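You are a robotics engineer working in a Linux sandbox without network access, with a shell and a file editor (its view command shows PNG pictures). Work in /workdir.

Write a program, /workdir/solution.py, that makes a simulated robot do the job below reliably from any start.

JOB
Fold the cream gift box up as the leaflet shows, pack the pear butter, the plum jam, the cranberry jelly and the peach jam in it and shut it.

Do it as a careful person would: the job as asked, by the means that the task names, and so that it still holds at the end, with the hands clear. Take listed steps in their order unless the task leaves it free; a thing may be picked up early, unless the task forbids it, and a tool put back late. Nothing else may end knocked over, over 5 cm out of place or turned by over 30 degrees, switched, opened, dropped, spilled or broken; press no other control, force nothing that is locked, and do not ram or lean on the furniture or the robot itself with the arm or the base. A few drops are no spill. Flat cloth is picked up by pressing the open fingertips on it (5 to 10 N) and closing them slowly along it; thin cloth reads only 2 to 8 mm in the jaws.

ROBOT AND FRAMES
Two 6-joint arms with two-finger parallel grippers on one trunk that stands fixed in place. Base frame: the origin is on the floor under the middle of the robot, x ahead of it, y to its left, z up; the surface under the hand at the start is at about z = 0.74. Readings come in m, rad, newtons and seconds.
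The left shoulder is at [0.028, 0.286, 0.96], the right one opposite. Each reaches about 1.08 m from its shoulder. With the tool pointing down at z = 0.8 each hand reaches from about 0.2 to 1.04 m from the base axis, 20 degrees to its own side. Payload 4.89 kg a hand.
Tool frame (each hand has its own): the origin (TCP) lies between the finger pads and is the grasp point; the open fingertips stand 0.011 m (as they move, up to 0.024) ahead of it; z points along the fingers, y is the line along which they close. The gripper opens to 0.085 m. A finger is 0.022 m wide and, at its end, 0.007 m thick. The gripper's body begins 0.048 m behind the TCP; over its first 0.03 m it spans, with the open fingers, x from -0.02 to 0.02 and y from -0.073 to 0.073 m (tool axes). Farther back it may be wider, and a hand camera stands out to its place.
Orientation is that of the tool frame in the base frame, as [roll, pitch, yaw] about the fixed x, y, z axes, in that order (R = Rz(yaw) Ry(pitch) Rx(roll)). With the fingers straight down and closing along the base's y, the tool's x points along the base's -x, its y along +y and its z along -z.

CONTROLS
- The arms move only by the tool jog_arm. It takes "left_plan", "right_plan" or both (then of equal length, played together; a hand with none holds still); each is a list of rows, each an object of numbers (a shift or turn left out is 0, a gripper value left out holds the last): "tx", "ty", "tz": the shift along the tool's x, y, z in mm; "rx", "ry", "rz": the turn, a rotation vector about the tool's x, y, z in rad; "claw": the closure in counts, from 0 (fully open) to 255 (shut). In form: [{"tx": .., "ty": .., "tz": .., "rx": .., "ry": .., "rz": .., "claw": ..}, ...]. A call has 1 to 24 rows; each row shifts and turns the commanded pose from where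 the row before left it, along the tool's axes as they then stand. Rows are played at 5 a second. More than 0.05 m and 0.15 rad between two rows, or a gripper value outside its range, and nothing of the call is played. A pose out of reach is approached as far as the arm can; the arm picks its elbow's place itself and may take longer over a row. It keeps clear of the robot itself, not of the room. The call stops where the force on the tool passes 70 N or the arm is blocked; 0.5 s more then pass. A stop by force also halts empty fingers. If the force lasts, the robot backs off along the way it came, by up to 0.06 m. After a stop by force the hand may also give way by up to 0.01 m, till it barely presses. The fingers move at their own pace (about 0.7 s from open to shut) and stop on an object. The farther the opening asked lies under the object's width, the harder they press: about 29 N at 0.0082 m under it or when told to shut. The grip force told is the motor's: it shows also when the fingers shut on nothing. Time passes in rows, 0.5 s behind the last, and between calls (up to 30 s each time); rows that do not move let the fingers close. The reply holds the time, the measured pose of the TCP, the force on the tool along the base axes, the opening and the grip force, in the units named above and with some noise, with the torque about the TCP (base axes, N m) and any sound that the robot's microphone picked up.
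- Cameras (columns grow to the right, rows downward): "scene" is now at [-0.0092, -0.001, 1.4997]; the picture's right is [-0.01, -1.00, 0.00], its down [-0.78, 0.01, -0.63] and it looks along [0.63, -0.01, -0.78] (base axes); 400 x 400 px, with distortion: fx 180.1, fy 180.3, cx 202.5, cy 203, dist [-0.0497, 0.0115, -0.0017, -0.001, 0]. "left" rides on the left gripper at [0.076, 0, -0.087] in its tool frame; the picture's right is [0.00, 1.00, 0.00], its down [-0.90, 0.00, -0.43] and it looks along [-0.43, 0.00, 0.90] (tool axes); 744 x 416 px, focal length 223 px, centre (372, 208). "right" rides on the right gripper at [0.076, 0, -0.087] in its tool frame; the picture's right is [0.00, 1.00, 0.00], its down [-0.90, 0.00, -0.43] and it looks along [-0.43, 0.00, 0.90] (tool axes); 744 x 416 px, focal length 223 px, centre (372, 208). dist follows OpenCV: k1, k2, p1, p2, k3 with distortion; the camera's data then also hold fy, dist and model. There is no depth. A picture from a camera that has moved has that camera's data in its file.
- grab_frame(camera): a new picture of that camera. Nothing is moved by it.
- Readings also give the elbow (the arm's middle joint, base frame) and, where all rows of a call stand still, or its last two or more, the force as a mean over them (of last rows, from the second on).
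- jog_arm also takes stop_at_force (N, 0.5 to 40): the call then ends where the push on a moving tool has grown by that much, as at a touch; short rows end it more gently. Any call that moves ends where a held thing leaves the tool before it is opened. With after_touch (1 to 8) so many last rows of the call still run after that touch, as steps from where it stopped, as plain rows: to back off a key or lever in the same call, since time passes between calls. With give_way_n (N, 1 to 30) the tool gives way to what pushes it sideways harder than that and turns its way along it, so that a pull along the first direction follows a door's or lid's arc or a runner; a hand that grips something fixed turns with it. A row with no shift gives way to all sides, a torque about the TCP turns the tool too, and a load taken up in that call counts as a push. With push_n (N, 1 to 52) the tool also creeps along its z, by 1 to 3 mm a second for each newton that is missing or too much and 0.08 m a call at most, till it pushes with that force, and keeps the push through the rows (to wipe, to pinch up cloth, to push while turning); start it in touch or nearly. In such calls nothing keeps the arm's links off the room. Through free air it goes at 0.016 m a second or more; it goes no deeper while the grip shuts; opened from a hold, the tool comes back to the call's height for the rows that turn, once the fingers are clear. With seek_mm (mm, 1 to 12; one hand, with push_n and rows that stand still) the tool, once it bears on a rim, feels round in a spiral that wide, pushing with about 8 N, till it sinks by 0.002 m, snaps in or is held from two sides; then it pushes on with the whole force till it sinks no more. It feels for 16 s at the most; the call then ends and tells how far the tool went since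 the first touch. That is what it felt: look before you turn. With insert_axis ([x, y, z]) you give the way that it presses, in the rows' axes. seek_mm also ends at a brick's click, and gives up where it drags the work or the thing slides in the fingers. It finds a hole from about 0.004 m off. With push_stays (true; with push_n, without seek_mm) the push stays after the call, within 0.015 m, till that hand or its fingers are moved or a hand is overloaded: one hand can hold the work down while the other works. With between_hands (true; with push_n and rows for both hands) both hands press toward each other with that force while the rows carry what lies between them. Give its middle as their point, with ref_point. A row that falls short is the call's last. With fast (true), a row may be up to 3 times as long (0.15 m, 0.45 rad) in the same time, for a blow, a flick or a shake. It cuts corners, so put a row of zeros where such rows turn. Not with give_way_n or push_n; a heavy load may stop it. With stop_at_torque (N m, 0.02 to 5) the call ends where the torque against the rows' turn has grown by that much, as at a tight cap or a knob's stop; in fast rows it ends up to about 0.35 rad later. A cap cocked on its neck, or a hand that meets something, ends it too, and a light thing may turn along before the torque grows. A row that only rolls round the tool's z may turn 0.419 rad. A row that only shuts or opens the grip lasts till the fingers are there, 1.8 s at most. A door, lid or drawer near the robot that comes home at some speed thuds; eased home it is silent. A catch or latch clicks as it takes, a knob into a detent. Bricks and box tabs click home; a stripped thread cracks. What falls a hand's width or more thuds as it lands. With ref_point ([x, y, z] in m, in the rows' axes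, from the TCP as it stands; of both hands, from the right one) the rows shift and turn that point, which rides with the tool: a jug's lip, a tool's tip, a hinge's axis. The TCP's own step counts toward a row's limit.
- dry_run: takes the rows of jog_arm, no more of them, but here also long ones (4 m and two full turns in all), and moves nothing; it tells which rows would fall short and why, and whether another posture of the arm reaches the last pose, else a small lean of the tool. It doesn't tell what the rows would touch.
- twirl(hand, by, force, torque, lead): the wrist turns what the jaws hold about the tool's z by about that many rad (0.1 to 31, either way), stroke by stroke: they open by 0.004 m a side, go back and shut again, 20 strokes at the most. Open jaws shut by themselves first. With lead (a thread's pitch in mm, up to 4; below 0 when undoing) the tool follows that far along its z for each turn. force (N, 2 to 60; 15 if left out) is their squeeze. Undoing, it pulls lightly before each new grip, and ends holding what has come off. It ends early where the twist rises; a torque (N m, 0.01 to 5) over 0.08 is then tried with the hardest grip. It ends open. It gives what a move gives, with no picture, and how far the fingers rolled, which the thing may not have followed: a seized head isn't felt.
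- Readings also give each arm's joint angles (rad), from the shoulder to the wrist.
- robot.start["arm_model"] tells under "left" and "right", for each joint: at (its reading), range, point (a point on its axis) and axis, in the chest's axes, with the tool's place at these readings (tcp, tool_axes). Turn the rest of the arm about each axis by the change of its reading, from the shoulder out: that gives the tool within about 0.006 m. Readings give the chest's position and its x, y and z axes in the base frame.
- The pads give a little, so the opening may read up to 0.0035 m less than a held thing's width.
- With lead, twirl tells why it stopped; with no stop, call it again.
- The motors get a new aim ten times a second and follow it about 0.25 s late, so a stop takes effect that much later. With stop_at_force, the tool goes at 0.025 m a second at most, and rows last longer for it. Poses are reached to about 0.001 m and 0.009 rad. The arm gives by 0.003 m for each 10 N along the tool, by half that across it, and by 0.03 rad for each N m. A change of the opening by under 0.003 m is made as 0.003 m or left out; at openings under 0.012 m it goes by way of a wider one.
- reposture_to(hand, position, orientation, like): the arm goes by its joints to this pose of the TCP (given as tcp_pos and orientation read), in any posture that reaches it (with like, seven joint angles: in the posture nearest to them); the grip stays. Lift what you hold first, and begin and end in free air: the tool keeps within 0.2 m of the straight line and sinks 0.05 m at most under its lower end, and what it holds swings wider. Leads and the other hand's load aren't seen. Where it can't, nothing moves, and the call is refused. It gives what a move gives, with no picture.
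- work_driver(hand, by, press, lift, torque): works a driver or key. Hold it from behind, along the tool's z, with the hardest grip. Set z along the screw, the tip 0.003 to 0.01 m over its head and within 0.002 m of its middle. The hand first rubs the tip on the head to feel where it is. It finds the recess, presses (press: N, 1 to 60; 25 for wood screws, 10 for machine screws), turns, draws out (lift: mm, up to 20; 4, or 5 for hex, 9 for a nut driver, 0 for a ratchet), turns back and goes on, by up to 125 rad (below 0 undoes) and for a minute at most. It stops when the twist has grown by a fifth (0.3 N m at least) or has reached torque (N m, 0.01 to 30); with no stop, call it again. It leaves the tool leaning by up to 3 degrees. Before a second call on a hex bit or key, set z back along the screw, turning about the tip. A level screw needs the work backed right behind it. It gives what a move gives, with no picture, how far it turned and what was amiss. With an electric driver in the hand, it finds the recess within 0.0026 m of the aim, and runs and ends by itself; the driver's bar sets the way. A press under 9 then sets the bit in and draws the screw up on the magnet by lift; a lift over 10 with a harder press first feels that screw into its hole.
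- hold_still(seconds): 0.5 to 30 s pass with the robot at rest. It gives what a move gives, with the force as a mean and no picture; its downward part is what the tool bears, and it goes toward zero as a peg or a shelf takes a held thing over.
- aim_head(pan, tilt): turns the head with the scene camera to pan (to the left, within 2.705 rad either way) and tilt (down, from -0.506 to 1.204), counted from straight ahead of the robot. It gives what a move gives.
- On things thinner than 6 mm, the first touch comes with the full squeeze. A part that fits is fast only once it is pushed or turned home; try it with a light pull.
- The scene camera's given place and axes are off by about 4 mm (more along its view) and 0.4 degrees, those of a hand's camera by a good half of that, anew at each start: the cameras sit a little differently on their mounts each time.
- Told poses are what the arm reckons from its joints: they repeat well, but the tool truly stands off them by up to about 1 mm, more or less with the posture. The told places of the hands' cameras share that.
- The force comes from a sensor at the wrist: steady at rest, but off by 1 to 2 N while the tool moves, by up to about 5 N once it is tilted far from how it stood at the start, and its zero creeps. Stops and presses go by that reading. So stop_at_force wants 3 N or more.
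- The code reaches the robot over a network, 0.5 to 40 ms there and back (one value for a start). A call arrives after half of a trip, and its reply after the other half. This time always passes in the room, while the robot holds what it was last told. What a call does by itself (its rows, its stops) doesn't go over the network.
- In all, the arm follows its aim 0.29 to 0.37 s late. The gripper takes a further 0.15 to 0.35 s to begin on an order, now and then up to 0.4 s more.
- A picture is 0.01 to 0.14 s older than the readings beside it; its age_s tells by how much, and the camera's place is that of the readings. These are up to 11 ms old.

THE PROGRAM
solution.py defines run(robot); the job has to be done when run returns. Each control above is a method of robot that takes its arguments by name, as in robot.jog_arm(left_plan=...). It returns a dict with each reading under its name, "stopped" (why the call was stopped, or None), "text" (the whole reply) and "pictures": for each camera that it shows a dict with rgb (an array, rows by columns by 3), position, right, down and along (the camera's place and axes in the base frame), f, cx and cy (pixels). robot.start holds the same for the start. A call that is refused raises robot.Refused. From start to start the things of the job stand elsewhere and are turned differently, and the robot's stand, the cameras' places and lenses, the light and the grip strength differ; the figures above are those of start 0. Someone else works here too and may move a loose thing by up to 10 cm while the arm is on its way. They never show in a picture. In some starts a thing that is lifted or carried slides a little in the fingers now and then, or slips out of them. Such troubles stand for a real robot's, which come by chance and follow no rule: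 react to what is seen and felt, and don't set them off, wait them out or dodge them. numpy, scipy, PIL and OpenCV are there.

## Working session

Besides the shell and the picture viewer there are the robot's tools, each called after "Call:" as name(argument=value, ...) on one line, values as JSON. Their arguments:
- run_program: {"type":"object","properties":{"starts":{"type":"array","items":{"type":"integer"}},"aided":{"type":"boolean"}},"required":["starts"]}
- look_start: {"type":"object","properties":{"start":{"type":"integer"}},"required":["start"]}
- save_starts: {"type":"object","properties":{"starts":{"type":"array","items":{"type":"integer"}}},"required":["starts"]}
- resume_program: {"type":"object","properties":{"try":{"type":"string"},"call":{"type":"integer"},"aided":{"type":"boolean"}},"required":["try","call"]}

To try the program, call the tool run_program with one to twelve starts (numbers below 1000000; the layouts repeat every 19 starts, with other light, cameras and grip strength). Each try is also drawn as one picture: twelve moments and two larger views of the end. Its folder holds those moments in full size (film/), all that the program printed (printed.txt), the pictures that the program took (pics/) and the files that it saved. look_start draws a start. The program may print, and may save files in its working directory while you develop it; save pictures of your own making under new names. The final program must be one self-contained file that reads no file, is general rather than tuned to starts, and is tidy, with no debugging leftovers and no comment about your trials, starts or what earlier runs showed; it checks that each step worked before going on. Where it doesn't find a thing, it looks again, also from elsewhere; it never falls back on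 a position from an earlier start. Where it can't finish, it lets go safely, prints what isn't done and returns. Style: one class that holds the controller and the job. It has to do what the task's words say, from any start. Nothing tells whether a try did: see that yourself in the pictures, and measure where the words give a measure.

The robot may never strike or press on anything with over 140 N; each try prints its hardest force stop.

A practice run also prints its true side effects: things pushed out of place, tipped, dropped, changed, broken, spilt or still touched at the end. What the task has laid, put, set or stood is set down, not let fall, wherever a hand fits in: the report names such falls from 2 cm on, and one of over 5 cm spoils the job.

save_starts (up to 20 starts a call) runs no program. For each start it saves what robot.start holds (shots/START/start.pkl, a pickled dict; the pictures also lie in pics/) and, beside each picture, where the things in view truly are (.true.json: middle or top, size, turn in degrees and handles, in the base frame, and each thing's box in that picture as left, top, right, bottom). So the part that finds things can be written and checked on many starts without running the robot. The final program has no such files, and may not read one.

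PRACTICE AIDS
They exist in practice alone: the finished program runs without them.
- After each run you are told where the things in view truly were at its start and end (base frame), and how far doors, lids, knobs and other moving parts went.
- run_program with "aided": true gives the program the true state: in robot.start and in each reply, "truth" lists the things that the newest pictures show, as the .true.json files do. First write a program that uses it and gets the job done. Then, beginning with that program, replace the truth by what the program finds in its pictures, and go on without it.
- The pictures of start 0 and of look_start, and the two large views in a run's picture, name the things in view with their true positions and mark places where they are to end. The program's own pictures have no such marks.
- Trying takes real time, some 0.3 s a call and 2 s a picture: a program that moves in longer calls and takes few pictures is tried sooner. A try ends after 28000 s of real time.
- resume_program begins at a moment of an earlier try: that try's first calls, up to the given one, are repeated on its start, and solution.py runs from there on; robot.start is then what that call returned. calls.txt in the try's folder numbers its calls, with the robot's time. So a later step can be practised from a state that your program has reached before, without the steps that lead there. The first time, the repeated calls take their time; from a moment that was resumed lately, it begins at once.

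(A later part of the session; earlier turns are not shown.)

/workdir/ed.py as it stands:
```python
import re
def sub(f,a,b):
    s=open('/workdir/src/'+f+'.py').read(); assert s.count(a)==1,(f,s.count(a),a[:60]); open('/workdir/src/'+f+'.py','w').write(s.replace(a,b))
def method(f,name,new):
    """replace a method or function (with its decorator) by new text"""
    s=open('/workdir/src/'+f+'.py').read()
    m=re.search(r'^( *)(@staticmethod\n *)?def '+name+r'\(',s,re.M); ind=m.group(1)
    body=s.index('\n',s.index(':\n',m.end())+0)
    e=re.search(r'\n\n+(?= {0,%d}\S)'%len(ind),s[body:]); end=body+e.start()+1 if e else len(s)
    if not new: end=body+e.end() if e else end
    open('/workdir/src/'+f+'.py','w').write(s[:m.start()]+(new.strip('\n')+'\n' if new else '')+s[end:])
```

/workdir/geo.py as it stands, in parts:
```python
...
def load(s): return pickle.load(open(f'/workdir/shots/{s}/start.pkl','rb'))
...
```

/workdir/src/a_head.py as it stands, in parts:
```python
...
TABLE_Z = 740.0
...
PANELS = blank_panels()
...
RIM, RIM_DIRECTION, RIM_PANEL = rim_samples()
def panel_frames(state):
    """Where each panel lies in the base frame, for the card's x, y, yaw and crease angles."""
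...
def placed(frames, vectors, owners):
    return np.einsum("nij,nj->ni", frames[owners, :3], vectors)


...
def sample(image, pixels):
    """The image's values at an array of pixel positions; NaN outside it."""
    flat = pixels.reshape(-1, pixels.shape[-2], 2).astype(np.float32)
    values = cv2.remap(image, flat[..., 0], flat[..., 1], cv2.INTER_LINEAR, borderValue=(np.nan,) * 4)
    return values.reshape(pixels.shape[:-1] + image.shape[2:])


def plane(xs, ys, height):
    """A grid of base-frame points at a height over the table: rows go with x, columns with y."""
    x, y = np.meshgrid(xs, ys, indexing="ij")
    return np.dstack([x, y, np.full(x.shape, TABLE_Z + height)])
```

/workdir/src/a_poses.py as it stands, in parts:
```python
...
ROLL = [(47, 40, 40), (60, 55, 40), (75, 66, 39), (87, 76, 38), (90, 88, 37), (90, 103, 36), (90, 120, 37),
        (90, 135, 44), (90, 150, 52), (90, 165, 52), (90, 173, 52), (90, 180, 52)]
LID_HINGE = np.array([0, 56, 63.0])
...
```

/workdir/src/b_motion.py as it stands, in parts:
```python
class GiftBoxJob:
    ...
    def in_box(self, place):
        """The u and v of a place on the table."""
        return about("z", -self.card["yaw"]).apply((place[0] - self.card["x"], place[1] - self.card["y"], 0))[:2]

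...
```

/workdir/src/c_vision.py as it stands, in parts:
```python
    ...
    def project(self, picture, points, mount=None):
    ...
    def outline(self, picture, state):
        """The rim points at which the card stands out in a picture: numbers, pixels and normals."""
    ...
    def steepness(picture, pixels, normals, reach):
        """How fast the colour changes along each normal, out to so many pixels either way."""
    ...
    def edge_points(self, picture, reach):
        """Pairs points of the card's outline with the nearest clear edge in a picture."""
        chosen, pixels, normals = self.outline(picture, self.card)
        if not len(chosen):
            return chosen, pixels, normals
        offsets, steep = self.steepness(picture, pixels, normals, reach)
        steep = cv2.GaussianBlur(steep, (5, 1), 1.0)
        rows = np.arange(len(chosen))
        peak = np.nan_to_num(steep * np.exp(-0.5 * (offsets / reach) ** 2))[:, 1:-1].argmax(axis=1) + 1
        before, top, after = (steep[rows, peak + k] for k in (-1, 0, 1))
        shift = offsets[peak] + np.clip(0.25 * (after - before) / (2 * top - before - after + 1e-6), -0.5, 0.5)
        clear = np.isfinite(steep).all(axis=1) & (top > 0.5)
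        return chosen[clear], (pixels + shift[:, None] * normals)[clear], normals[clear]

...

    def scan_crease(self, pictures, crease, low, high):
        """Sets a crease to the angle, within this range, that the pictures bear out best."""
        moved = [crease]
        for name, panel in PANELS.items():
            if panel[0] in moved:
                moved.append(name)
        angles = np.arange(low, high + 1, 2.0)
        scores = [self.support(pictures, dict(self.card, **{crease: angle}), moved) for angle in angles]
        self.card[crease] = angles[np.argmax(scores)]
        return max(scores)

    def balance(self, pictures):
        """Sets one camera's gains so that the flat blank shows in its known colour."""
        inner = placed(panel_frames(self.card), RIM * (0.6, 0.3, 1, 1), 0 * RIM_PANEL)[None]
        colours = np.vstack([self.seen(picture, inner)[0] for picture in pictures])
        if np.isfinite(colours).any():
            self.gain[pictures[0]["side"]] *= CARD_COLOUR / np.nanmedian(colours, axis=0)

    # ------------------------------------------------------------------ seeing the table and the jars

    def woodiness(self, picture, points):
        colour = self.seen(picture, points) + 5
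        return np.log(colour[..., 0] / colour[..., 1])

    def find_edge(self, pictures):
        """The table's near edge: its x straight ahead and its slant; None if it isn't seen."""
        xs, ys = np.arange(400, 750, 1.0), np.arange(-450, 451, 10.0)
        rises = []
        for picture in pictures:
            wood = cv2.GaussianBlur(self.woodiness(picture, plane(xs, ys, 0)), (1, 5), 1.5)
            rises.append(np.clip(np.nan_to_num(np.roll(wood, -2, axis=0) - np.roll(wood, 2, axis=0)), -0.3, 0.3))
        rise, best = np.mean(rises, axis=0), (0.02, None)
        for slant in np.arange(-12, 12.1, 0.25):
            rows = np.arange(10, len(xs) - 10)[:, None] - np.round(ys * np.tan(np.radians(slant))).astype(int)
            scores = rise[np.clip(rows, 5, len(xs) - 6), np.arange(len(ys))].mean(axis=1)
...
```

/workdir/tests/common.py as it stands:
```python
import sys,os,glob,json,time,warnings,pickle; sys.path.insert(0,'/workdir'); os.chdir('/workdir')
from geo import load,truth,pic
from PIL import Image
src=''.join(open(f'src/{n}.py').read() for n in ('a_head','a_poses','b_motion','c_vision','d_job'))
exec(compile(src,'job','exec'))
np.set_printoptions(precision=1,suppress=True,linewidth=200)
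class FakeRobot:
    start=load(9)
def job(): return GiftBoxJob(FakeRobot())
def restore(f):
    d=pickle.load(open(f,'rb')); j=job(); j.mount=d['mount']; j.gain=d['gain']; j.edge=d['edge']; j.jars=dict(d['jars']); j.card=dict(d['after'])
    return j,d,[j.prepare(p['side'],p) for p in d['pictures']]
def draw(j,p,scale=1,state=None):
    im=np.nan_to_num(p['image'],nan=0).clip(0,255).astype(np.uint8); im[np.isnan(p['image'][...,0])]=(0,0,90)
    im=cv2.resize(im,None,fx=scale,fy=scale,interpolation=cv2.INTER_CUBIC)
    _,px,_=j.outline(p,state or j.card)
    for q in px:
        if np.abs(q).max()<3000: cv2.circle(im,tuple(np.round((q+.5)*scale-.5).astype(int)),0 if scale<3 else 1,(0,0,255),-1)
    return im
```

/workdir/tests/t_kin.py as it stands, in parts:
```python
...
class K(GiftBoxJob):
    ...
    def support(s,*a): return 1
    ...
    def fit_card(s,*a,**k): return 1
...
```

```bash
cd /workdir && ls runs | tail -12; for s in 10 6 2; do echo == $s; grep -E "LOOK|<" runs/035_start$s/printed.txt | cut -c1-220; done; nproc; free -g | head -2
```

```text
032_start103
032_start104
032_start105
034_start10
034_start2
034_start6
034_start8
035_start10
035_start2
035_start6
036_start2
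037_start2
== 10
[18] 24s <park_jar ('pear butter',) |  | box [0.1 2.6] 0.3
[30] 44s <park_jar ('cranberry jelly',) |  | box [0.1 2.6] 0.3
[42] 61s <park_jar ('peach jam',) |  | box [0.1 2.6] 0.3
[67] 106s LOOK 0.98 0s err  |  | box [-1.   2.1] 0.2
[83] 133s LOOK 0.99 0s err  |  | box [-1.9  2.3] 0.0
[98] 155s LOOK 0.98 0s err  |  | box [-1.6  2.3] 0.3
[98] 155s <drag_to_edge  |  | box [0. 0.] 0.0
[127] 241s LOOK 0.93 1s err B-10 L+15 T-4 rbe+24 row+5 rwt-6 rw+4 lbe+24 | B=92 rbe=-13 lbe=-13 | box [-1.9  1.6] -0.3
[128] 244s <fold_back_wall  |  | box [-1.9  1.6] -0.3
[146] 308s LOOK 0.91 1s err B+8 L-14 T+7 rbe+10 row+4 rwt-6 rw-4 lfe-5 lbe-10 low+4 lwt-7 | F=88 B=90 rfe=-11 lfe=-11 | box [-1.6  2.1] 0.3
[147] 312s <fold_front_wall  |  | box [0. 0.] 0.0
[159] 337s <fold_ear (1, 1) | B=83 rbe=86 | box [0. 0.] 0.0
[163] 349s <fold_ear (1, -1) | F=84 rfe=87 | box [0. 0.] 0.0
[167] 355s LOOK 0.83 1s err F+16 L+21 T-39 rfe-4 row+5 rwt-7 rw-14 lfe+8 low+5 lwt-6 lw-14 |  | box [-1.8  1.3] 0.3
[168] 360s <fold_ears (1,) |  | box [-1.8  1.3] 0.3
[181] 389s <crease_wall_top (1,) | rwt=52 | box [-1.8  1.3] 0.3
[198] 427s <square_walls (1,) | F=89 B=91 rbe=89 row=45 rwt=49 | box [-1.8  1.3] 0.3
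[212] 462s LOOK 0.77 0s err B-8 L+5 T-7 rfe-7 rbe-16 rwt-16 riw-7 rw-10 lbe+6 low+9 lwt-14 liw-3 lw-11 | rfe=90 row=90 rwt=88 riw=91 | box [-0.3  2. ] 0.1
[213] 465s <fold_side (1,) |  | box [-0.3  2. ] 0.1
[219] 483s <fold_ear (-1, 1) | lbe=151 | box [-0.3  2. ] 0.1
[223] 495s <fold_ear (-1, -1) | lfe=153 lbe=86 | box [-0.3  2. ] 0.1
[228] 503s LOOK 0.92 1s err rfe+8 rbe-3 rwt+70 riw-45 lfe-63 lbe+3 low+10 lwt-16 liw-3 |  | box [0.9 1.8] -0.0
[229] 507s <fold_ears (-1,) | lfe=87 | box [0.9 1.8] -0.0
[242] 536s <crease_wall_top (-1,) | B=88 lwt=51 | box [-0.2 -0.2] 1.0
[259] 582s LOOK 0.87 0s err rfe+8 rbe+9 rwt-15 riw-10 lfe+87 lbe-5 lwt+14 | lfe=90 lbe=90 low=90 lwt=88 liw=92 | box [-0.7  0.1] 0.1
[260] 586s <fold_side (-1,) |  | box [-0.7  0.1] 0.1
[268] 600s LOOK 0.92 0s err L-4 rfe+8 rbe+9 rwt-14 riw-8 lfe-4 lbe+13 lwt-16 |  | box [-0.6  0. ] 0.2
[269] 604s <slide_onto_table  |  | box [-0.6  0. ] 0.2
[283] 628s <put_jar_in ('pear butter',) |  | box [-0.6  0. ] 0.2
[297] 653s <put_jar_in ('plum jam',) |  | box [-0.6  0. ] 0.2
[311] 676s <put_jar_in ('cranberry jelly',) |  | box [-0.6  0. ] 0.2
[325] 699s <put_jar_in ('peach jam',) |  | box [-0.6  0. ] 0.2
[328] 703s LOOK 0.88 0s err L+4 rfe+5 rwt-44 rw+4 lfe+6 lbe-14 lwt+7 liw+29 |  | box [-3.6  0.6] 0.1
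[343] 738s LOOK 0.92 1s err rfe+6 rwt-53 riw+19 lfe+5 lbe+7 lwt+10 liw+23 | B=90 L=-2 T=59 | box [-3.5  0.3] 0.1
[344] 741s <crease_tuck  |  | box [0. 0.] 0.0
[348] 757s <fold_wings  | rw=90 lw=91 | box [-0.9  2. ] -1.0
[367] 808s LOOK 0.95 1s err T-11 rfe-7 riw+5 rw+3 lfe+18 lbe+11 low+10 | L=91 T=89 rw=88 lw=89 | box [-0.2 -0.6] -0.1
[368] 812s <shut_lid  |  | box [-0.2 -0.6] -0.1
== 6
[24] 43s LOOK 0.98 0s err  |  | box [-0.1  0.1] 0.3
[39] 69s LOOK 0.98 0s err  |  | box [-0.1  0.7] 0.0
[39] 69s <drag_to_edge  |  | box [-0.1  0.7] 0.0
[68] 154s LOOK 0.82 1s err B+6 rbe+12 row+5 rwt-7 lbe+12 low+4 lwt-5 | B=91 rbe=-13 lbe=-13 | box [-0.6  0.5] 0.4
[69] 158s <fold_back_wall  |  | box [-0.6  0.5] 0.4
[86] 220s LOOK 0.94 1s err rbe+22 row+4 rwt-7 low+5 lwt-10 | F=90 rfe=-13 lfe=-13 | box [-0.6  0.4] -0.5
[87] 224s <fold_front_wall  |  | box [-0.6  0.4] -0.5
[99] 248s <fold_ear (1, 1) | B=83 rbe=87 | box [0.4 0.3] -0.5
[103] 260s <fold_ear (1, -1) | F=85 rfe=86 | box [-0.6  0.4] -0.5
[107] 266s LOOK 0.85 1s err L+21 T-17 row+5 rwt-8 rw-11 low+6 lwt-12 lw-8 |  | box [-0.5  0.2] -0.5
[108] 270s <fold_ears (1,) |  | box [-0.5  0.2] -0.5
[120] 298s <crease_wall_top (1,) | rwt=54 | box [-0.5  0.2] -0.5
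[137] 337s <square_walls (1,) | F=90 B=92 rfe=89 row=47 rwt=51 | box [-0.5  0.2] -0.5
[151] 371s LOOK 0.77 0s err B-16 L+15 rfe-15 rbe+4 rwt-5 riw+36 rw+11 lbe+16 low+8 lwt-14 lw-6 | F=88 B=90 rbe=90 row=90 rwt=89 riw=90 | box [ 1.3 -0.3] -0.5
[152] 374s <fold_side (1,) |  | box [ 1.3 -0.3] -0.5
[158] 392s <fold_ear (-1, 1) | lbe=156 | box [-0.7 -0.3] 0.5
[162] 404s <fold_ear (-1, -1) | lfe=147 lbe=89 | box [ 0.3 -0.3] 0.5
[167] 412s LOOK 0.93 1s err rfe+8 row+5 rwt+69 riw-40 lfe-63 low+7 lwt-13 |  | box [ 0.8 -0.1] 0.2
[168] 416s <fold_ears (-1,) | lfe=84 | box [ 0.8 -0.1] 0.2
[181] 444s <crease_wall_top (-1,) | lwt=50 | box [ 0.8 -0.1] 0.2
[201] 489s LOOK 0.84 0s err rfe+6 row+5 rwt+67 riw+15 lfe+89 lbe-8 low-14 liw+47 | lfe=86 low=89 lwt=59 liw=37 | box [-0.3 -1.6] 0.0
[202] 492s <fold_side (-1,) | low=50 | box [-0.3 -1.6] 0.0
== 2
[18] 28s <park_jar ('plum jam',) |  | box [-1.1 -0.3] 0.3
[41] 68s LOOK 0.98 0s err  |  | box [-0.8  0.3] -0.5
[59] 97s LOOK 0.98 0s err  |  | box [-0.3  0.9] -0.6
[59] 97s <drag_to_edge  |  | box [-0.3  0.9] -0.6
[88] 182s LOOK 0.83 1s err B+8 L-5 rbe+11 row+5 rwt-7 lbe+10 lwt-3 lw-3 | B=91 rbe=-13 lbe=-13 | box [0.1 0.3] -0.4
[89] 186s <fold_back_wall  |  | box [0.1 0.3] -0.4
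[106] 246s LOOK 0.93 1s err rfe-6 row+4 rwt-9 lfe-5 low+3 lwt-6 | F=88 B=89 rfe=-11 lfe=-11 | box [ 0.4 -0. ] -0.5
[107] 250s <fold_front_wall  |  | box [ 0.4 -0. ] -0.5
[119] 274s <fold_ear (1, 1) | B=84 rbe=85 | box [ 0.4 -0. ] -0.5
[123] 287s <fold_ear (1, -1) | F=83 rfe=87 | box [ 0.4 -0. ] -0.5
[127] 294s LOOK 0.87 1s err L+3 T+18 row+3 rwt-7 low+3 lwt-7 |  | box [-0.6 -0.3] -0.5
[128] 298s <fold_ears (1,) |  | box [-0.6 -0.3] -0.5
[141] 327s <crease_wall_top (1,) | rwt=53 | box [-0.6 -0.3] -0.5
[158] 367s <square_walls (1,) | F=89 B=92 rbe=89 row=46 rwt=50 | box [-0.6 -0.3] -0.5
[174] 403s LOOK 0.81 0s err B-11 L+10 T-13 rbe-16 rwt+71 riw-39 rw-7 lfe-5 lbe+10 low+9 lwt-17 lw-10 | B=90 rfe=90 row=90 rwt=89 riw=90 | box [1.7 0.9] 0.3
[175] 406s <fold_side (1,) |  | box [1.7 0.9] 0.3
[181] 425s <fold_ear (-1, 1) | lbe=152 | box [-0.3  0.9] 0.3
[185] 437s <fold_ear (-1, -1) | lfe=152 lbe=87 | box [-0.3  0.9] 0.3
[190] 444s LOOK 0.90 1s err rfe+7 rbe+6 rwt+16 riw+22 lfe-65 low+6 lwt-9 |  | box [0.4 0.5] 0.1
[191] 448s <fold_ears (-1,) | lfe=87 | box [0.4 0.5] 0.1
[204] 478s <crease_wall_top (-1,) | lwt=51 | box [ 1.4 -1.5] 0.1
[224] 522s LOOK 0.85 0s err rfe+12 rbe+11 rwt+17 riw-13 lfe+80 low-15 liw+56 | low=89 lwt=60 liw=34 | box [-1.9 -0.7] 0.1
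[225] 526s <fold_side (-1,) | low=50 | box [-1.9 -0.7] 0.1
2
               total        used        free      shared  buff/cache   available
Mem:               3           0           3           0           0           3
```

```bash
cd /workdir && ls runs/035_start10/*.pkl | xargs -n1 basename | tr '\n' ' '; cat > tests/t_look.py <<'EOF'
from common import *
def abbr(n): return {'front': 'F', 'back': 'B', 'lid': 'L', 'tuck': 'T'}.get(n) or ''.join(w[0] for w in n.split())
def side(h): return {f'{h} {n}':90. for n in ('outer wall','wall top','inner wall','front ear','back ear')}
STEPS=[('back',{'right back ear':-13,'left back ear':-13},{'back':(60,120)}),
 ('front',{'right front ear':-12,'left front ear':-12},{'front':(60,120)}),
 ('rears',{'front':84,'back':84},{'right back ear':(50,120),'right front ear':(50,120)}),
 ('rside',dict(side('right'),front=90,back=90),{}),
 ('lears',{},{'left back ear':(50,120),'left front ear':(50,120)}),
 ('lside',dict(side('left'),front=90,back=90),{}),
 ('slide',{},{}),('pack',{},{}),('tuck',{},{'tuck':(30,90)}),('lid',{'tuck':90,'left wing':90,'right wing':90},{'lid':(30,94)})]
for run in sys.argv[1:]:
    fs=[f for f in sorted(glob.glob(f'runs/{run}/*_look.pkl'))]
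    k=[i for i,f in enumerate(fs) if 'back' in pickle.load(open(f,'rb'))['expected']][0]
    card=None
    for f,(tag,known,exp) in zip(fs[k:],STEPS):
        j,d,ps=restore(f)
        card=dict(card or {n:0. for n in PANELS},**{k:d['before'][k] for k in ('x','y','yaw')}); card.update(known); j.card=card
        sc={}
        for n,(lo,hi) in exp.items(): j.card[n]=(lo+hi)/2
        j.scan_crease(ps,'back',75,100)
        for n,(lo,hi) in exp.items(): sc[abbr(n)]=round(j.scan_crease(ps,n,lo,hi),2),j.card[n]
        free=list(dict.fromkeys([*exp,'back']+(['front'] if tag in('front','rears') else [])))
        r=j.fit_card(ps,free); t=d['true']; card=j.card
        print(os.path.basename(f)[:3],tag,f'{r:.2f}','box',j.in_box((t['x'],t['y'])),f"{t['yaw']-j.card['yaw']:.1f}",' '.join(f"{abbr(n)}={j.card[n]:.0f}({t[n]:.0f})" for n in free),sc)
        Image.fromarray(np.hstack([draw(j,p) for p in ps])).save(f'view/look_{run}_{tag}.png')
EOF
cd tests && python t_look.py 035_start10 035_start6 035_start2
```

```text
006_jars.pkl 009_close.pkl 021_close.pkl 033_close.pkl 048_jars.pkl 067_look.pkl 083_look.pkl 098_look.pkl 127_look.pkl 146_look.pkl 167_look.pkl 212_look.pkl 228_look.pkl 259_look.pkl 268_look.pkl 272_close.pkl 286_close.pkl 300_close.pkl 314_close.pkl 328_look.pkl 329_jars.pkl 343_look.pkl 367_look.pkl 127 back 0.93 box [-1.8  1.6] -0.2 B=93(92) {'B': (np.float64(0.78), np.float64(94.0))}
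146 front 0.91 box [-1.8  1.1] 0.3 F=89(88) B=92(90) {'F': (np.float64(0.82), np.float64(92.0))}
167 rears 0.92 box [-1.5  1.3] 0.3 rbe=85(86) rfe=87(87) B=85(83) F=85(84) {'rbe': (np.float64(0.82), np.float64(84.0)), 'rfe': (np.float64(0.8), np.float64(84.0))}
212 rside 0.91 box [-1.7  2.2] 0.3 B=91(90) {}
228 lears 0.93 box [-1.   2.1] 0.1 lbe=86(86) lfe=87(153) B=91(90) {'lbe': (np.float64(0.9), np.float64(88.0)), 'lfe': (np.float64(0.89), np.float64(86.0))}
259 lside 0.91 box [-1.5  1.2] 0.1 B=89(88) {}
268 slide 0.92 box [-1.3  0.8] 0.2 B=89(89) {}
328 pack 0.94 box [-1.6  0.8] 0.3 B=89(89) {}
343 tuck 0.95 box [-1.5  0.3] 0.2 T=58(59) B=89(90) {'T': (np.float64(0.93), np.float64(60.0))}
367 lid 0.95 box [-1.2  0.1] -0.1 L=88(91) B=92(91) {'L': (np.float64(0.98), np.float64(92.0))}
068 back 0.94 box [-0.5  0.5] 0.3 B=92(91) {'B': (np.float64(0.67), np.float64(92.0))}
086 front 0.95 box [-0.7  0. ] -0.5 F=88(90) B=91(91) {'F': (np.float64(0.88), np.float64(90.0))}
107 rears 0.95 box [-0.4 -0.2] -0.5 rbe=86(87) rfe=87(86) B=84(83) F=83(85) {'rbe': (np.float64(0.9), np.float64(86.0)), 'rfe': (np.float64(0.89), np.float64(88.0))}
151 rside 0.93 box [-0.1  0.9] -0.2 B=90(90) {}
167 lears 0.95 box [-0.1 -0. ] 0.3 lbe=87(89) lfe=83(147) B=90(90) {'lbe': (np.float64(0.92), np.float64(90.0)), 'lfe': (np.float64(0.87), np.float64(82.0))}
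201 lside 0.80 box [-0.8 -0.7] 0.2 B=90(90) {}
088 back 0.78 box [0.1 1. ] -0.3 B=97(91) {'B': (np.float64(0.72), np.float64(98.0))}
106 front 0.78 box [0.4 2.8] 0.1 F=92(88) B=96(89) {'F': (np.float64(0.81), np.float64(90.0))}
127 rears 0.93 box [-0.7 -1. ] -0.4 rbe=86(85) rfe=88(87) B=85(84) F=81(83) {'rbe': (np.float64(0.89), np.float64(86.0)), 'rfe': (np.float64(0.91), np.float64(86.0))}
174 rside 0.93 box [-1.2  0.6] 0.3 B=91(90) {}
190 lears 0.93 box [-1.1  0.6] 0.2 lbe=85(87) lfe=84(152) B=91(90) {'lbe': (np.float64(0.77), np.float64(88.0)), 'lfe': (np.float64(0.82), np.float64(88.0))}
224 lside 0.80 box [-1.6  0.2] 0.2 B=91(90) {}
```

View /workdir/view/look_035_start2_back.png

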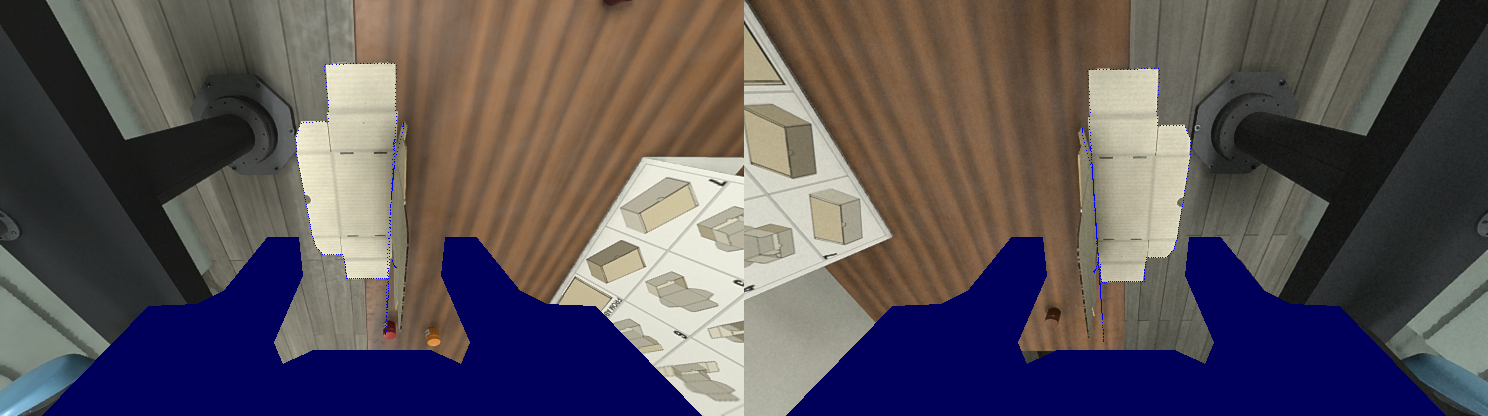

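View /workdir/view/look_035_start10_pack.png

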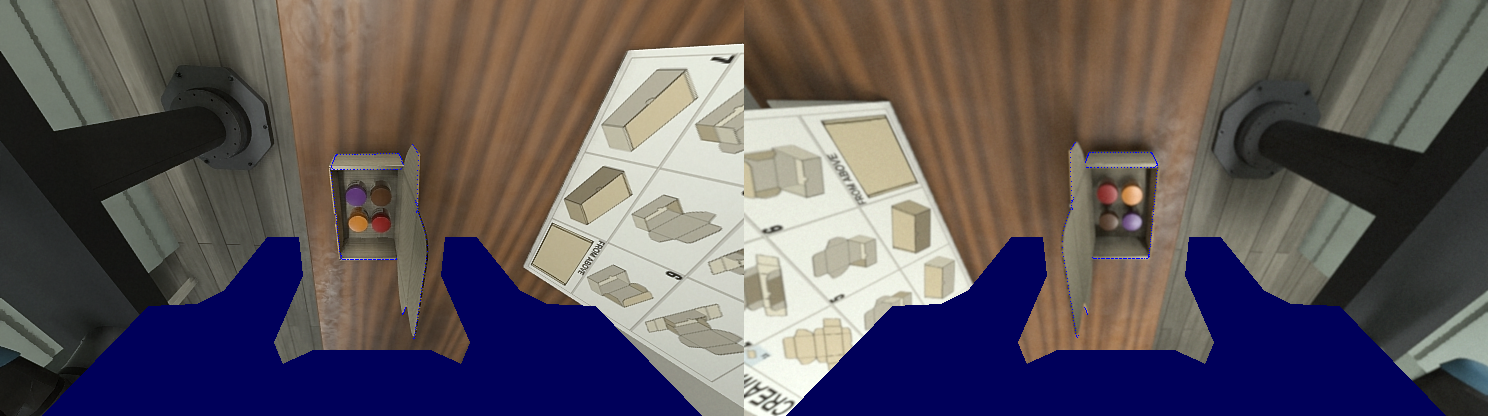

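```bash
cd /workdir && cat > tests/t_scan.py <<'EOF'
from common import *
j,d,ps=restore('runs/035_start2/088_look.pkl')
j.card=dict({n:0. for n in PANELS},**{k:d['before'][k] for k in ('x','y','yaw')}); j.card.update({'right back ear':-13,'left back ear':-13})
t0=time.time()
print([(a,round(float(j.support(ps,dict(j.card,back=a))),2)) for a in range(86,101)],time.time()-t0)
print({k:round(v,1) for k,v in d['true'].items()})
c=dict(j.card)
for a in (88,90,92,94,96):
    j.card=dict(c,back=a); print(a,round(j.fit_card(ps,['back']),2),round(j.card['back'],1))
EOF
cd tests && python t_scan.py; cat t_kin.py
```

```text
[(86, 0.7), (87, 0.7), (88, 0.73), (89, 0.74), (90, 0.73), (91, 0.72), (92, 0.78), (93, 0.84), (94, 0.71), (95, 0.68), (96, 0.66), (97, 0.67), (98, 0.77), (99, 0.72), (100, 0.68)] 0.15698885917663574
{'x': 579.0, 'y': 3.0, 'yaw': -90.0, 'floor': 0.0, 'front': 0.1, 'back': 90.7, 'lid': 1.4, 'tuck': 1.2, 'right front ear': 0.1, 'right back ear': -12.7, 'right outer wall': 0.0, 'right wall top': 0.7, 'right inner wall': -0.0, 'right wing': 0.0, 'left front ear': 0.0, 'left back ear': -12.7, 'left outer wall': 0.1, 'left wall top': -0.7, 'left inner wall': 0.7, 'left wing': 0.0}
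88 0.87 91.0
90 0.92 92.4
92 0.92 92.4
94 0.92 92.4
96 0.78 93.4
from common import *
import model, arm, traceback
MAP={'tuck':'tuck','lid':'lid','front':'front','back':'back'}
for s,n in (('right','R'),('left','L')):
    MAP.update({f'{s} front ear':'fear'+n,f'{s} back ear':'bear'+n,f'{s} outer wall':'outer'+n,f'{s} wall top':'top'+n,f'{s} inner wall':'inner'+n,f'{s} wing':'wing'+n})
class R:
    Refused=KeyError
    def __init__(s): s.start=dict(load(9)); s.r=dict(s.start,stopped=None,text='heard: click'); s.rows=0; s.g={'left':85,'right':85}; s.low=[]
    def hold_still(s,seconds): s.rows+=5*seconds; return s.r
    def grab_frame(s,camera): return s.start
    def jog_arm(s,**k):
        for h in ('left','right'):
            if h+'_plan' not in k: continue
            p=np.array(s.r[h+'_tcp_pos']); Q=Rotation.from_euler('xyz',s.r[h+'_orientation']); assert len(k[h+'_plan'])<=24
            worst={}
            for row in k[h+'_plan']:
                d=np.array([row['tx'],row['ty'],row['tz']]); rv=np.array([row['rx'],row['ry'],row['rz']]); assert np.linalg.norm(d)<=50 and np.linalg.norm(rv)<=0.15
                p=p+Q.apply(d)/1000; Q=Q*Rotation.from_rotvec(rv)
                if 'claw' in row: s.g[h]=np.interp(-row['claw'],[-claw_counts(g) for g in range(86)],range(86))
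                ik=arm.ik(h,p,Q)
                if ik['sing']<20 or abs(ik['q7'])>160 or ik['D']>0.79 or ik['w1'][2]<0.83: worst['arm']=ik
                B=about('z',-J.card['yaw']); lp=B.apply(p*1000-(J.card['x'],J.card['y'],740))
                if CHECK and np.linalg.norm(d)>0:
                    for t in model.clear({MAP[n]:J.card[n] for n in MAP},lp,B*Q,s.g[h],edge=J.edge[0]-7-J.card['x'],lim=4).split('; '):
                        if t: key,v=t.split(' '); worst[key]=min(worst.get(key,(99,)),(float(v.split('@')[0]),v))
            s.r=dict(s.r,**{h+'_tcp_pos':p,h+'_orientation':Q.as_euler('xyz'),h+'_finger_gap':max(s.g[h],J.thick)/1000})
            fr=[f for f in traceback.extract_stack() if f.filename=='job' and f.name not in('go','move','together','run','<lambda>')]
            if worst and fr: print(h[0],'/'.join(f'{f.name}:{f.lineno}' for f in fr[-2:]),' '.join(f"{k}={v[1] if k!='arm' else v}" for k,v in worst.items())[:210])
        s.rows+=len(next(iter(k.values())))+2.5
        return s.r
class K(GiftBoxJob):
    thick=0
    def find_things(s): pass
    def find_jars(s,*a): return True
    def centre_jar(s,*a): return True
    def support(s,*a): return 1
    def match_blank(s,*a): return 1
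    def fit_card(s,*a,**k): return 1
    def read_card(s,p,e,*a):
        for n in e: s.card[n]={'tuck':58}.get(n,90)
        return 1
    def force(s,side): return np.array([0,0,max(0,(746-s.aim[side][0][2]+20)*0)])
    def press(s,side,u,v,turn,force=23):
        pose=tip((u,v,2+standoff(turn,UP)),turn); s.go(side,pose); return pose
    def grip(s,side,gap,hold=2):
        super().grip(side,gap,hold); n=traceback.extract_stack()[-2].name
        return {'pinch_wall':6.4,'take_jar':38,'crease_tuck':2}.get(n,gap)
    def gap(s,side): return 38
CHECK=len(sys.argv)>1
rb=R(); J=K(rb); T=truth(9); J.card.update(x=714,y=-12,yaw=-94); J.edge=(520,0); J.jars={n:np.array(T[n]['centre'][:2])*1000 for n in JARS}
J.run(); print(rb.rows/5,'s',J.jars)
```

```bash
cd /workdir && grep -h "heard" runs/0[23]*/printed.txt | sed 's/^ *\[[0-9]*\] *//' | sort | uniq -c | sort -rn | head; grep -n "heard" runs/035_*/printed.txt runs/036*/printed.txt runs/037*/printed.txt; sed -n '/^\[198\]/,/^\[213\]/p;/^\[242\]/,/^\[260\]/p' runs/035_start10/printed.txt | cut -c1-170; python - <<'EOF'
import pickle
d=pickle.load(open('runs/035_start10/367_look.pkl','rb'))
for k in ('cream gift box','right inner wall','tuck','lid','plum jam'): print(k,d['T'][k])
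print(list(d['T']))
EOF
```

```text
      4 heard: click, click
      1    NOTE 8 heard: click, click
      1    NOTE 14 heard: click, click
runs/035_start10/printed.txt:29:  [207] heard: click, click
runs/035_start10/printed.txt:38:  [252] heard: click, click
runs/035_start2/printed.txt:24:  [169] heard: click, click
runs/035_start6/printed.txt:19:  [146] heard: click, click
[198] 427s <square_walls (1,) | F=89 B=91 rbe=89 row=45 rwt=49 | box [-1.8  1.3] 0.3
  [201] STOP stopped in row 22 (right hand): the held thing left the tool; the commanded pose
  [207] heard: click, click
[212] 462s LOOK 0.77 0s err B-8 L+5 T-7 rfe-7 rbe-16 rwt-16 riw-7 rw-10 lbe+6 low+9 lwt-14 liw-3 lw-11 | rfe=90 row=90 rwt=88 riw=91 | box [-0.3  2. ] 0.1
[213] 465s <fold_side (1,) |  | box [-0.3  2. ] 0.1
[242] 536s <crease_wall_top (-1,) | B=88 lwt=51 | box [-0.2 -0.2] 1.0
  [250] STOP stopped in row 24 (left hand): the held thing left the tool; the commanded pose 
  [252] heard: click, click
[259] 582s LOOK 0.87 0s err rfe+8 rbe+9 rwt-15 riw-10 lfe+87 lbe-5 lwt+14 | lfe=90 lbe=90 low=90 lwt=88 liw=92 | box [-0.7  0.1] 0.1
[260] 586s <fold_side (-1,) |  | box [-0.7  0.1] 0.1
cream gift box {'name': 'cream gift box', 'centre': [0.701, 0.008, 0.741], 'size': [0.191, 0.112, 0.002], 'yaw': -87.0, 'tilt': 0, 'foot_top_z': [0.74, 0.742]}
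right inner wall {'name': 'cream gift box right inner wall', 'centre': [0.706, -0.083, 0.773], 'handles': [[0.706, -0.083, 0.75]], 'moves': 'turns', 'axis': [-1.0, -0.06, 0.0], 'pivot': [0.706, -0.083, 0.803], 'now': 90.8, 'shut_open': [90.0, 0.0]}
tuck {'name': 'cream gift box tuck flap', 'centre': [0.647, 0.005, 0.771], 'handles': [[0.647, 0.005, 0.751]], 'moves': 'turns', 'axis': [0.06, -1.0, 0.0], 'pivot': [0.646, 0.005, 0.799], 'now': 88.7, 'shut_open': [90.0, 0.0]}
lid {'name': 'cream gift box lid', 'centre': [0.701, 0.008, 0.801], 'moves': 'turns', 'axis': [0.06, -1.0, 0.0], 'pivot': [0.755, 0.011, 0.803], 'now': 90.9, 'shut_open': [90.0, 0.0]}
plum jam {'name': 'plum jam', 'centre': [0.679, 0.035, 0.76], 'size': [0.038, 0.038, 0.036], 'yaw': -119.0, 'tilt': 0, 'foot_top_z': [0.742, 0.778]}
['cream gift box', 'pear butter', 'inside', 'plum jam', 'cranberry jelly', 'peach jam', 'left inner wall', 'left back ear', 'left wall top', 'left wing', 'left outer wall', 'left front ear', 'back', 'lid', 'front', 'tuck', 'right front ear', 'right wing', 'right outer wall', 'right wall top', 'right inner wall', 'right back ear']
```

```bash
cd /workdir && cp -r src /tmp/src_035
cat > /tmp/e1.py <<'EOF'
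import sys; sys.path.insert(0,'/workdir')
from ed import *
sub('a_poses','(90, 135, 44), (90, 150, 52), (90, 165, 52), (90, 173, 52), (90, 180, 52)]','(90, 135, 44), (90, 150, 52), (90, 165, 53), (90, 173, 51), (90, 180, 52)]')
method('c_vision','support','''
    def support(self, pictures, state):
        """The share of the card's outline that the pictures bear out."""
        marks = []
        for picture in pictures:
            _, pixels, normals = self.outline(picture, state)
            offsets, steep = self.steepness(picture, pixels, normals, 5)
            steep = steep[np.isfinite(steep).all(axis=1)]
            near = (steep * np.exp(-(offsets / 3) ** 2)).max(axis=1)
            marks.extend(np.minimum(near / (steep.max(axis=1) + 0.3), 0.8) / 0.8)
        return np.sum(marks) / (len(marks) + 3)
''')
sub('c_vision','''        if not len(chosen):
            return chosen, pixels, normals
''','')
method('c_vision','scan_crease','''
    def scan_crease(self, pictures, crease, low, high):
        """Sets a crease to the angle, within this range, that the pictures bear out best."""
        angles = np.arange(low, high, 1.0 if crease in ("back", "lid") else 3.0)
        self.card[crease] = max(angles, key=lambda angle: self.support(pictures, dict(self.card, **{crease: angle})))

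    def read_card(self, pictures, creases=()):
        """Measures the card's place and these creases; returns how well the pictures bear that out."""
        raised = [wall for wall in ("back", "front") if self.card[wall] > 60 and wall not in creases]
        for wall in raised:
            self.scan_crease(pictures, wall, 74, 102)
        for crease in creases:
            self.scan_crease(pictures, crease, -15, 115)
        return self.fit_card(pictures, [*raised, *creases])

    def search_card(self, pictures):
        """Tries places round the card's last one and keeps that where its outline lies on the most edges."""
        shifts = plane(np.arange(-125, 126, 5), np.arange(-125, 126, 5), -TABLE_Z).reshape(-1, 1, 3)
        edges = []
        for picture in pictures:
            shade = cv2.GaussianBlur(np.sqrt(picture["image"] + 10), (5, 5), 1.0)
            rise = np.hypot(*np.gradient(shade, axis=(0, 1))).mean(axis=2)
            edges.append(cv2.GaussianBlur(np.clip(np.nan_to_num(rise) - 0.1, 0, 0.25), (0, 0), 2.0))
        best, last = -np.inf, dict(self.card)
        for yaw in last["yaw"] + np.arange(-36, 37, 3):
            state, scores = dict(last, yaw=yaw), 0
            for picture, edge in zip(pictures, edges):
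                chosen = self.outline(picture, state)[0][::2]
                points = placed(panel_frames(state), RIM[chosen], RIM_PANEL[chosen]) + shifts
                scores += np.nan_to_num(sample(edge, self.project(picture, points))).mean(axis=1)
            if scores.max() > best:
                best, (dx, dy, _) = scores.max(), shifts[scores.argmax(), 0]
                self.card.update(x=last["x"] + dx, y=last["y"] + dy, yaw=yaw)
''')
method('d_job','read_card','')
EOF
python /tmp/e1.py && cat > tests/t_look.py <<'EOF'
from common import *
def abbr(n): return {'front': 'F', 'back': 'B', 'lid': 'L', 'tuck': 'T'}.get(n) or ''.join(w[0] for w in n.split())
def side(h): return {f'{h} {n}':90. for n in ('outer wall','wall top','inner wall','front ear','back ear')}
STEPS=[('back',{'right back ear':-13,'left back ear':-13},['back']),
 ('front',{'right front ear':-12,'left front ear':-12},['front']),
 ('rears',{'right back ear':86,'right front ear':86},['right back ear','right front ear']),
 ('rside',dict(side('right'),front=90,back=90),['right outer wall']),
 ('lears',{'left back ear':86,'left front ear':86},['left back ear','left front ear']),
 ('lside',dict(side('left'),front=90,back=90),['left outer wall']),
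 ('slide',{},[]),('pack',{},[]),('tuck',{'tuck':59},['tuck']),('lid',{'tuck':90,'left wing':90,'right wing':90,'lid':90},['lid','tuck','left wing','right wing'])]
rng=np.random.default_rng(0)
for run in sys.argv[1:]:
    fs=[f for f in sorted(glob.glob(f'runs/{run}/*_look.pkl'))]
    k=[i for i,f in enumerate(fs) if 'back' in pickle.load(open(f,'rb'))['expected']][0]
    card=None
    for f,(tag,known,exp) in zip(fs[k:],STEPS):
        j,d,ps=restore(f)
        card=dict(card or {n:0. for n in PANELS},**{k:d['before'][k] for k in ('x','y','yaw')}); card.update(known); j.card=dict(card); t0=time.time()
        r=j.read_card(ps,exp); t=d['true']; good=dict(j.card)
        o=f"{os.path.basename(f)[:3]} {tag} {r:.2f} {time.time()-t0:.0f}s box {j.in_box((t['x'],t['y']))} {t['yaw']-j.card['yaw']:.1f} "+' '.join(f"{abbr(n)}={j.card[n]:.0f}({t[n]:.0f})" for n in dict.fromkeys([*exp,'back','front']))
        j.card=dict(card,x=card['x']+rng.uniform(-70,70),y=card['y']+rng.uniform(-70,70),yaw=card['yaw']+rng.uniform(-25,25)); c=dict(j.card)
        r0=j.read_card(ps,exp); j.card=c; t0=time.time(); j.search_card(ps); dt=time.time()-t0; r1=j.read_card(ps,exp)
        print(o,f'| moved {r0:.2f} -> {r1:.2f} {dt:.0f}s',j.in_box((t['x'],t['y']))); card=good
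EOF
cd tests && python t_look.py 035_start10 035_start6 035_start2; grep "jars" ../runs/035_start10/printed.txt | tail -1
```

```text
127 back 0.93 1s box [-1.8  1.6] -0.2 B=93(92) F=0(0) | moved 0.43 -> 0.93 1s [-1.8  1.6]
146 front 0.91 1s box [-1.8  1.1] 0.3 F=89(88) B=92(90) | moved 0.50 -> 0.91 1s [-1.8  1.1]
167 rears 0.92 1s box [-1.5  1.3] 0.3 rbe=85(86) rfe=87(87) B=85(83) F=85(84) | moved 0.63 -> 0.92 1s [-1.5  1.3]
212 rside 0.91 1s box [-2.  1.] 0.1 row=91(90) B=91(90) F=89(88) | moved 0.52 -> 0.91 1s [-2.   0.9]
228 lears 0.92 1s box [-1.2  1. ] -0.1 lbe=86(86) lfe=86(153) B=91(90) F=89(88) | moved 0.63 -> 0.92 1s [-1.2  1.1]
259 lside 0.91 1s box [-1.8 -0.6] 0.1 low=90(90) B=89(88) F=88(88) | moved 0.51 -> 0.91 1s [-2.1 -0.5]
268 slide 0.92 0s box [-1.8 -0.7] 0.2 B=90(89) F=88(89) | moved 0.55 -> 0.92 1s [-1.8 -0.7]
328 pack 0.94 0s box [-2.1 -0.6] 0.3 B=90(89) F=88(89) | moved 0.57 -> 0.79 1s [-2.2  1.3]
343 tuck 0.96 1s box [-2.  -0.2] 0.2 T=58(59) B=89(90) F=90(89) | moved 0.55 -> 0.96 1s [-2.  -0.2]
367 lid 0.96 3s box [-1.  -0.4] -0.2 L=87(91) T=81(89) lw=110(89) rw=85(88) B=92(91) F=89(89) | moved 0.57 -> 0.94 1s [-1.1 -0.4]
068 back 0.94 1s box [-0.5  0.5] 0.3 B=92(91) F=0(0) | moved 0.46 -> 0.94 1s [-0.5  0.5]
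086 front 0.95 1s box [-0.7  0. ] -0.5 F=88(90) B=91(91) | moved 0.56 -> 0.95 1s [-0.7  0. ]
107 rears 0.95 1s box [-0.4 -0.2] -0.5 rbe=86(87) rfe=87(86) B=84(83) F=83(85) | moved 0.49 -> 0.95 1s [-0.4 -0.2]
151 rside 0.94 1s box [-0.1 -0.6] -0.4 row=90(90) B=90(90) F=86(88) | moved 0.79 -> 0.94 1s [-0.1 -0.6]
167 lears 0.95 1s box [-0.2 -0.2] 0.3 lbe=87(89) lfe=82(147) B=90(90) F=90(88) | moved 0.57 -> 0.95 1s [-0.2 -0.2]
201 lside 0.85 1s box [-0.6 -1.3] 0.2 low=75(89) B=90(90) F=89(88) | moved 0.62 -> 0.85 1s [-0.6 -1.3]
088 back 0.92 1s box [0.  0.3] -0.3 B=92(91) F=0(0) | moved 0.53 -> 0.92 1s [0.  0.3]
106 front 0.91 1s box [ 0.5 -0.4] -0.4 F=89(88) B=91(89) | moved 0.53 -> 0.91 1s [ 0.5 -0.4]
127 rears 0.93 1s box [-0.7 -1. ] -0.4 rbe=86(85) rfe=88(87) B=85(84) F=81(83) | moved 0.54 -> 0.93 1s [-0.7 -1. ]
174 rside 0.93 1s box [-1.  -0.7] 0.0 row=90(90) B=91(90) F=88(88) | moved 0.49 -> 0.93 1s [-1.  -0.7]
190 lears 0.93 1s box [-1.  -0.3] 0.1 lbe=85(87) lfe=85(152) B=91(90) F=89(88) | moved 0.53 -> 0.93 1s [-1.  -0.3]
224 lside 0.83 1s box [-1.3 -1.7] 0.2 low=73(89) B=91(90) F=88(88) | moved 0.62 -> 0.83 1s [-1.  -1.8]
[329] 706s jars True edge 567,-0.25 peac [679. -27.] e[-4. -3.] cran [724. -27.] e[-3. -3.] plum [676.  30.] e[-3. -3.] pear [718.  33.] e[-5. -2.] |  | box [0. 0.] 0.0
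```

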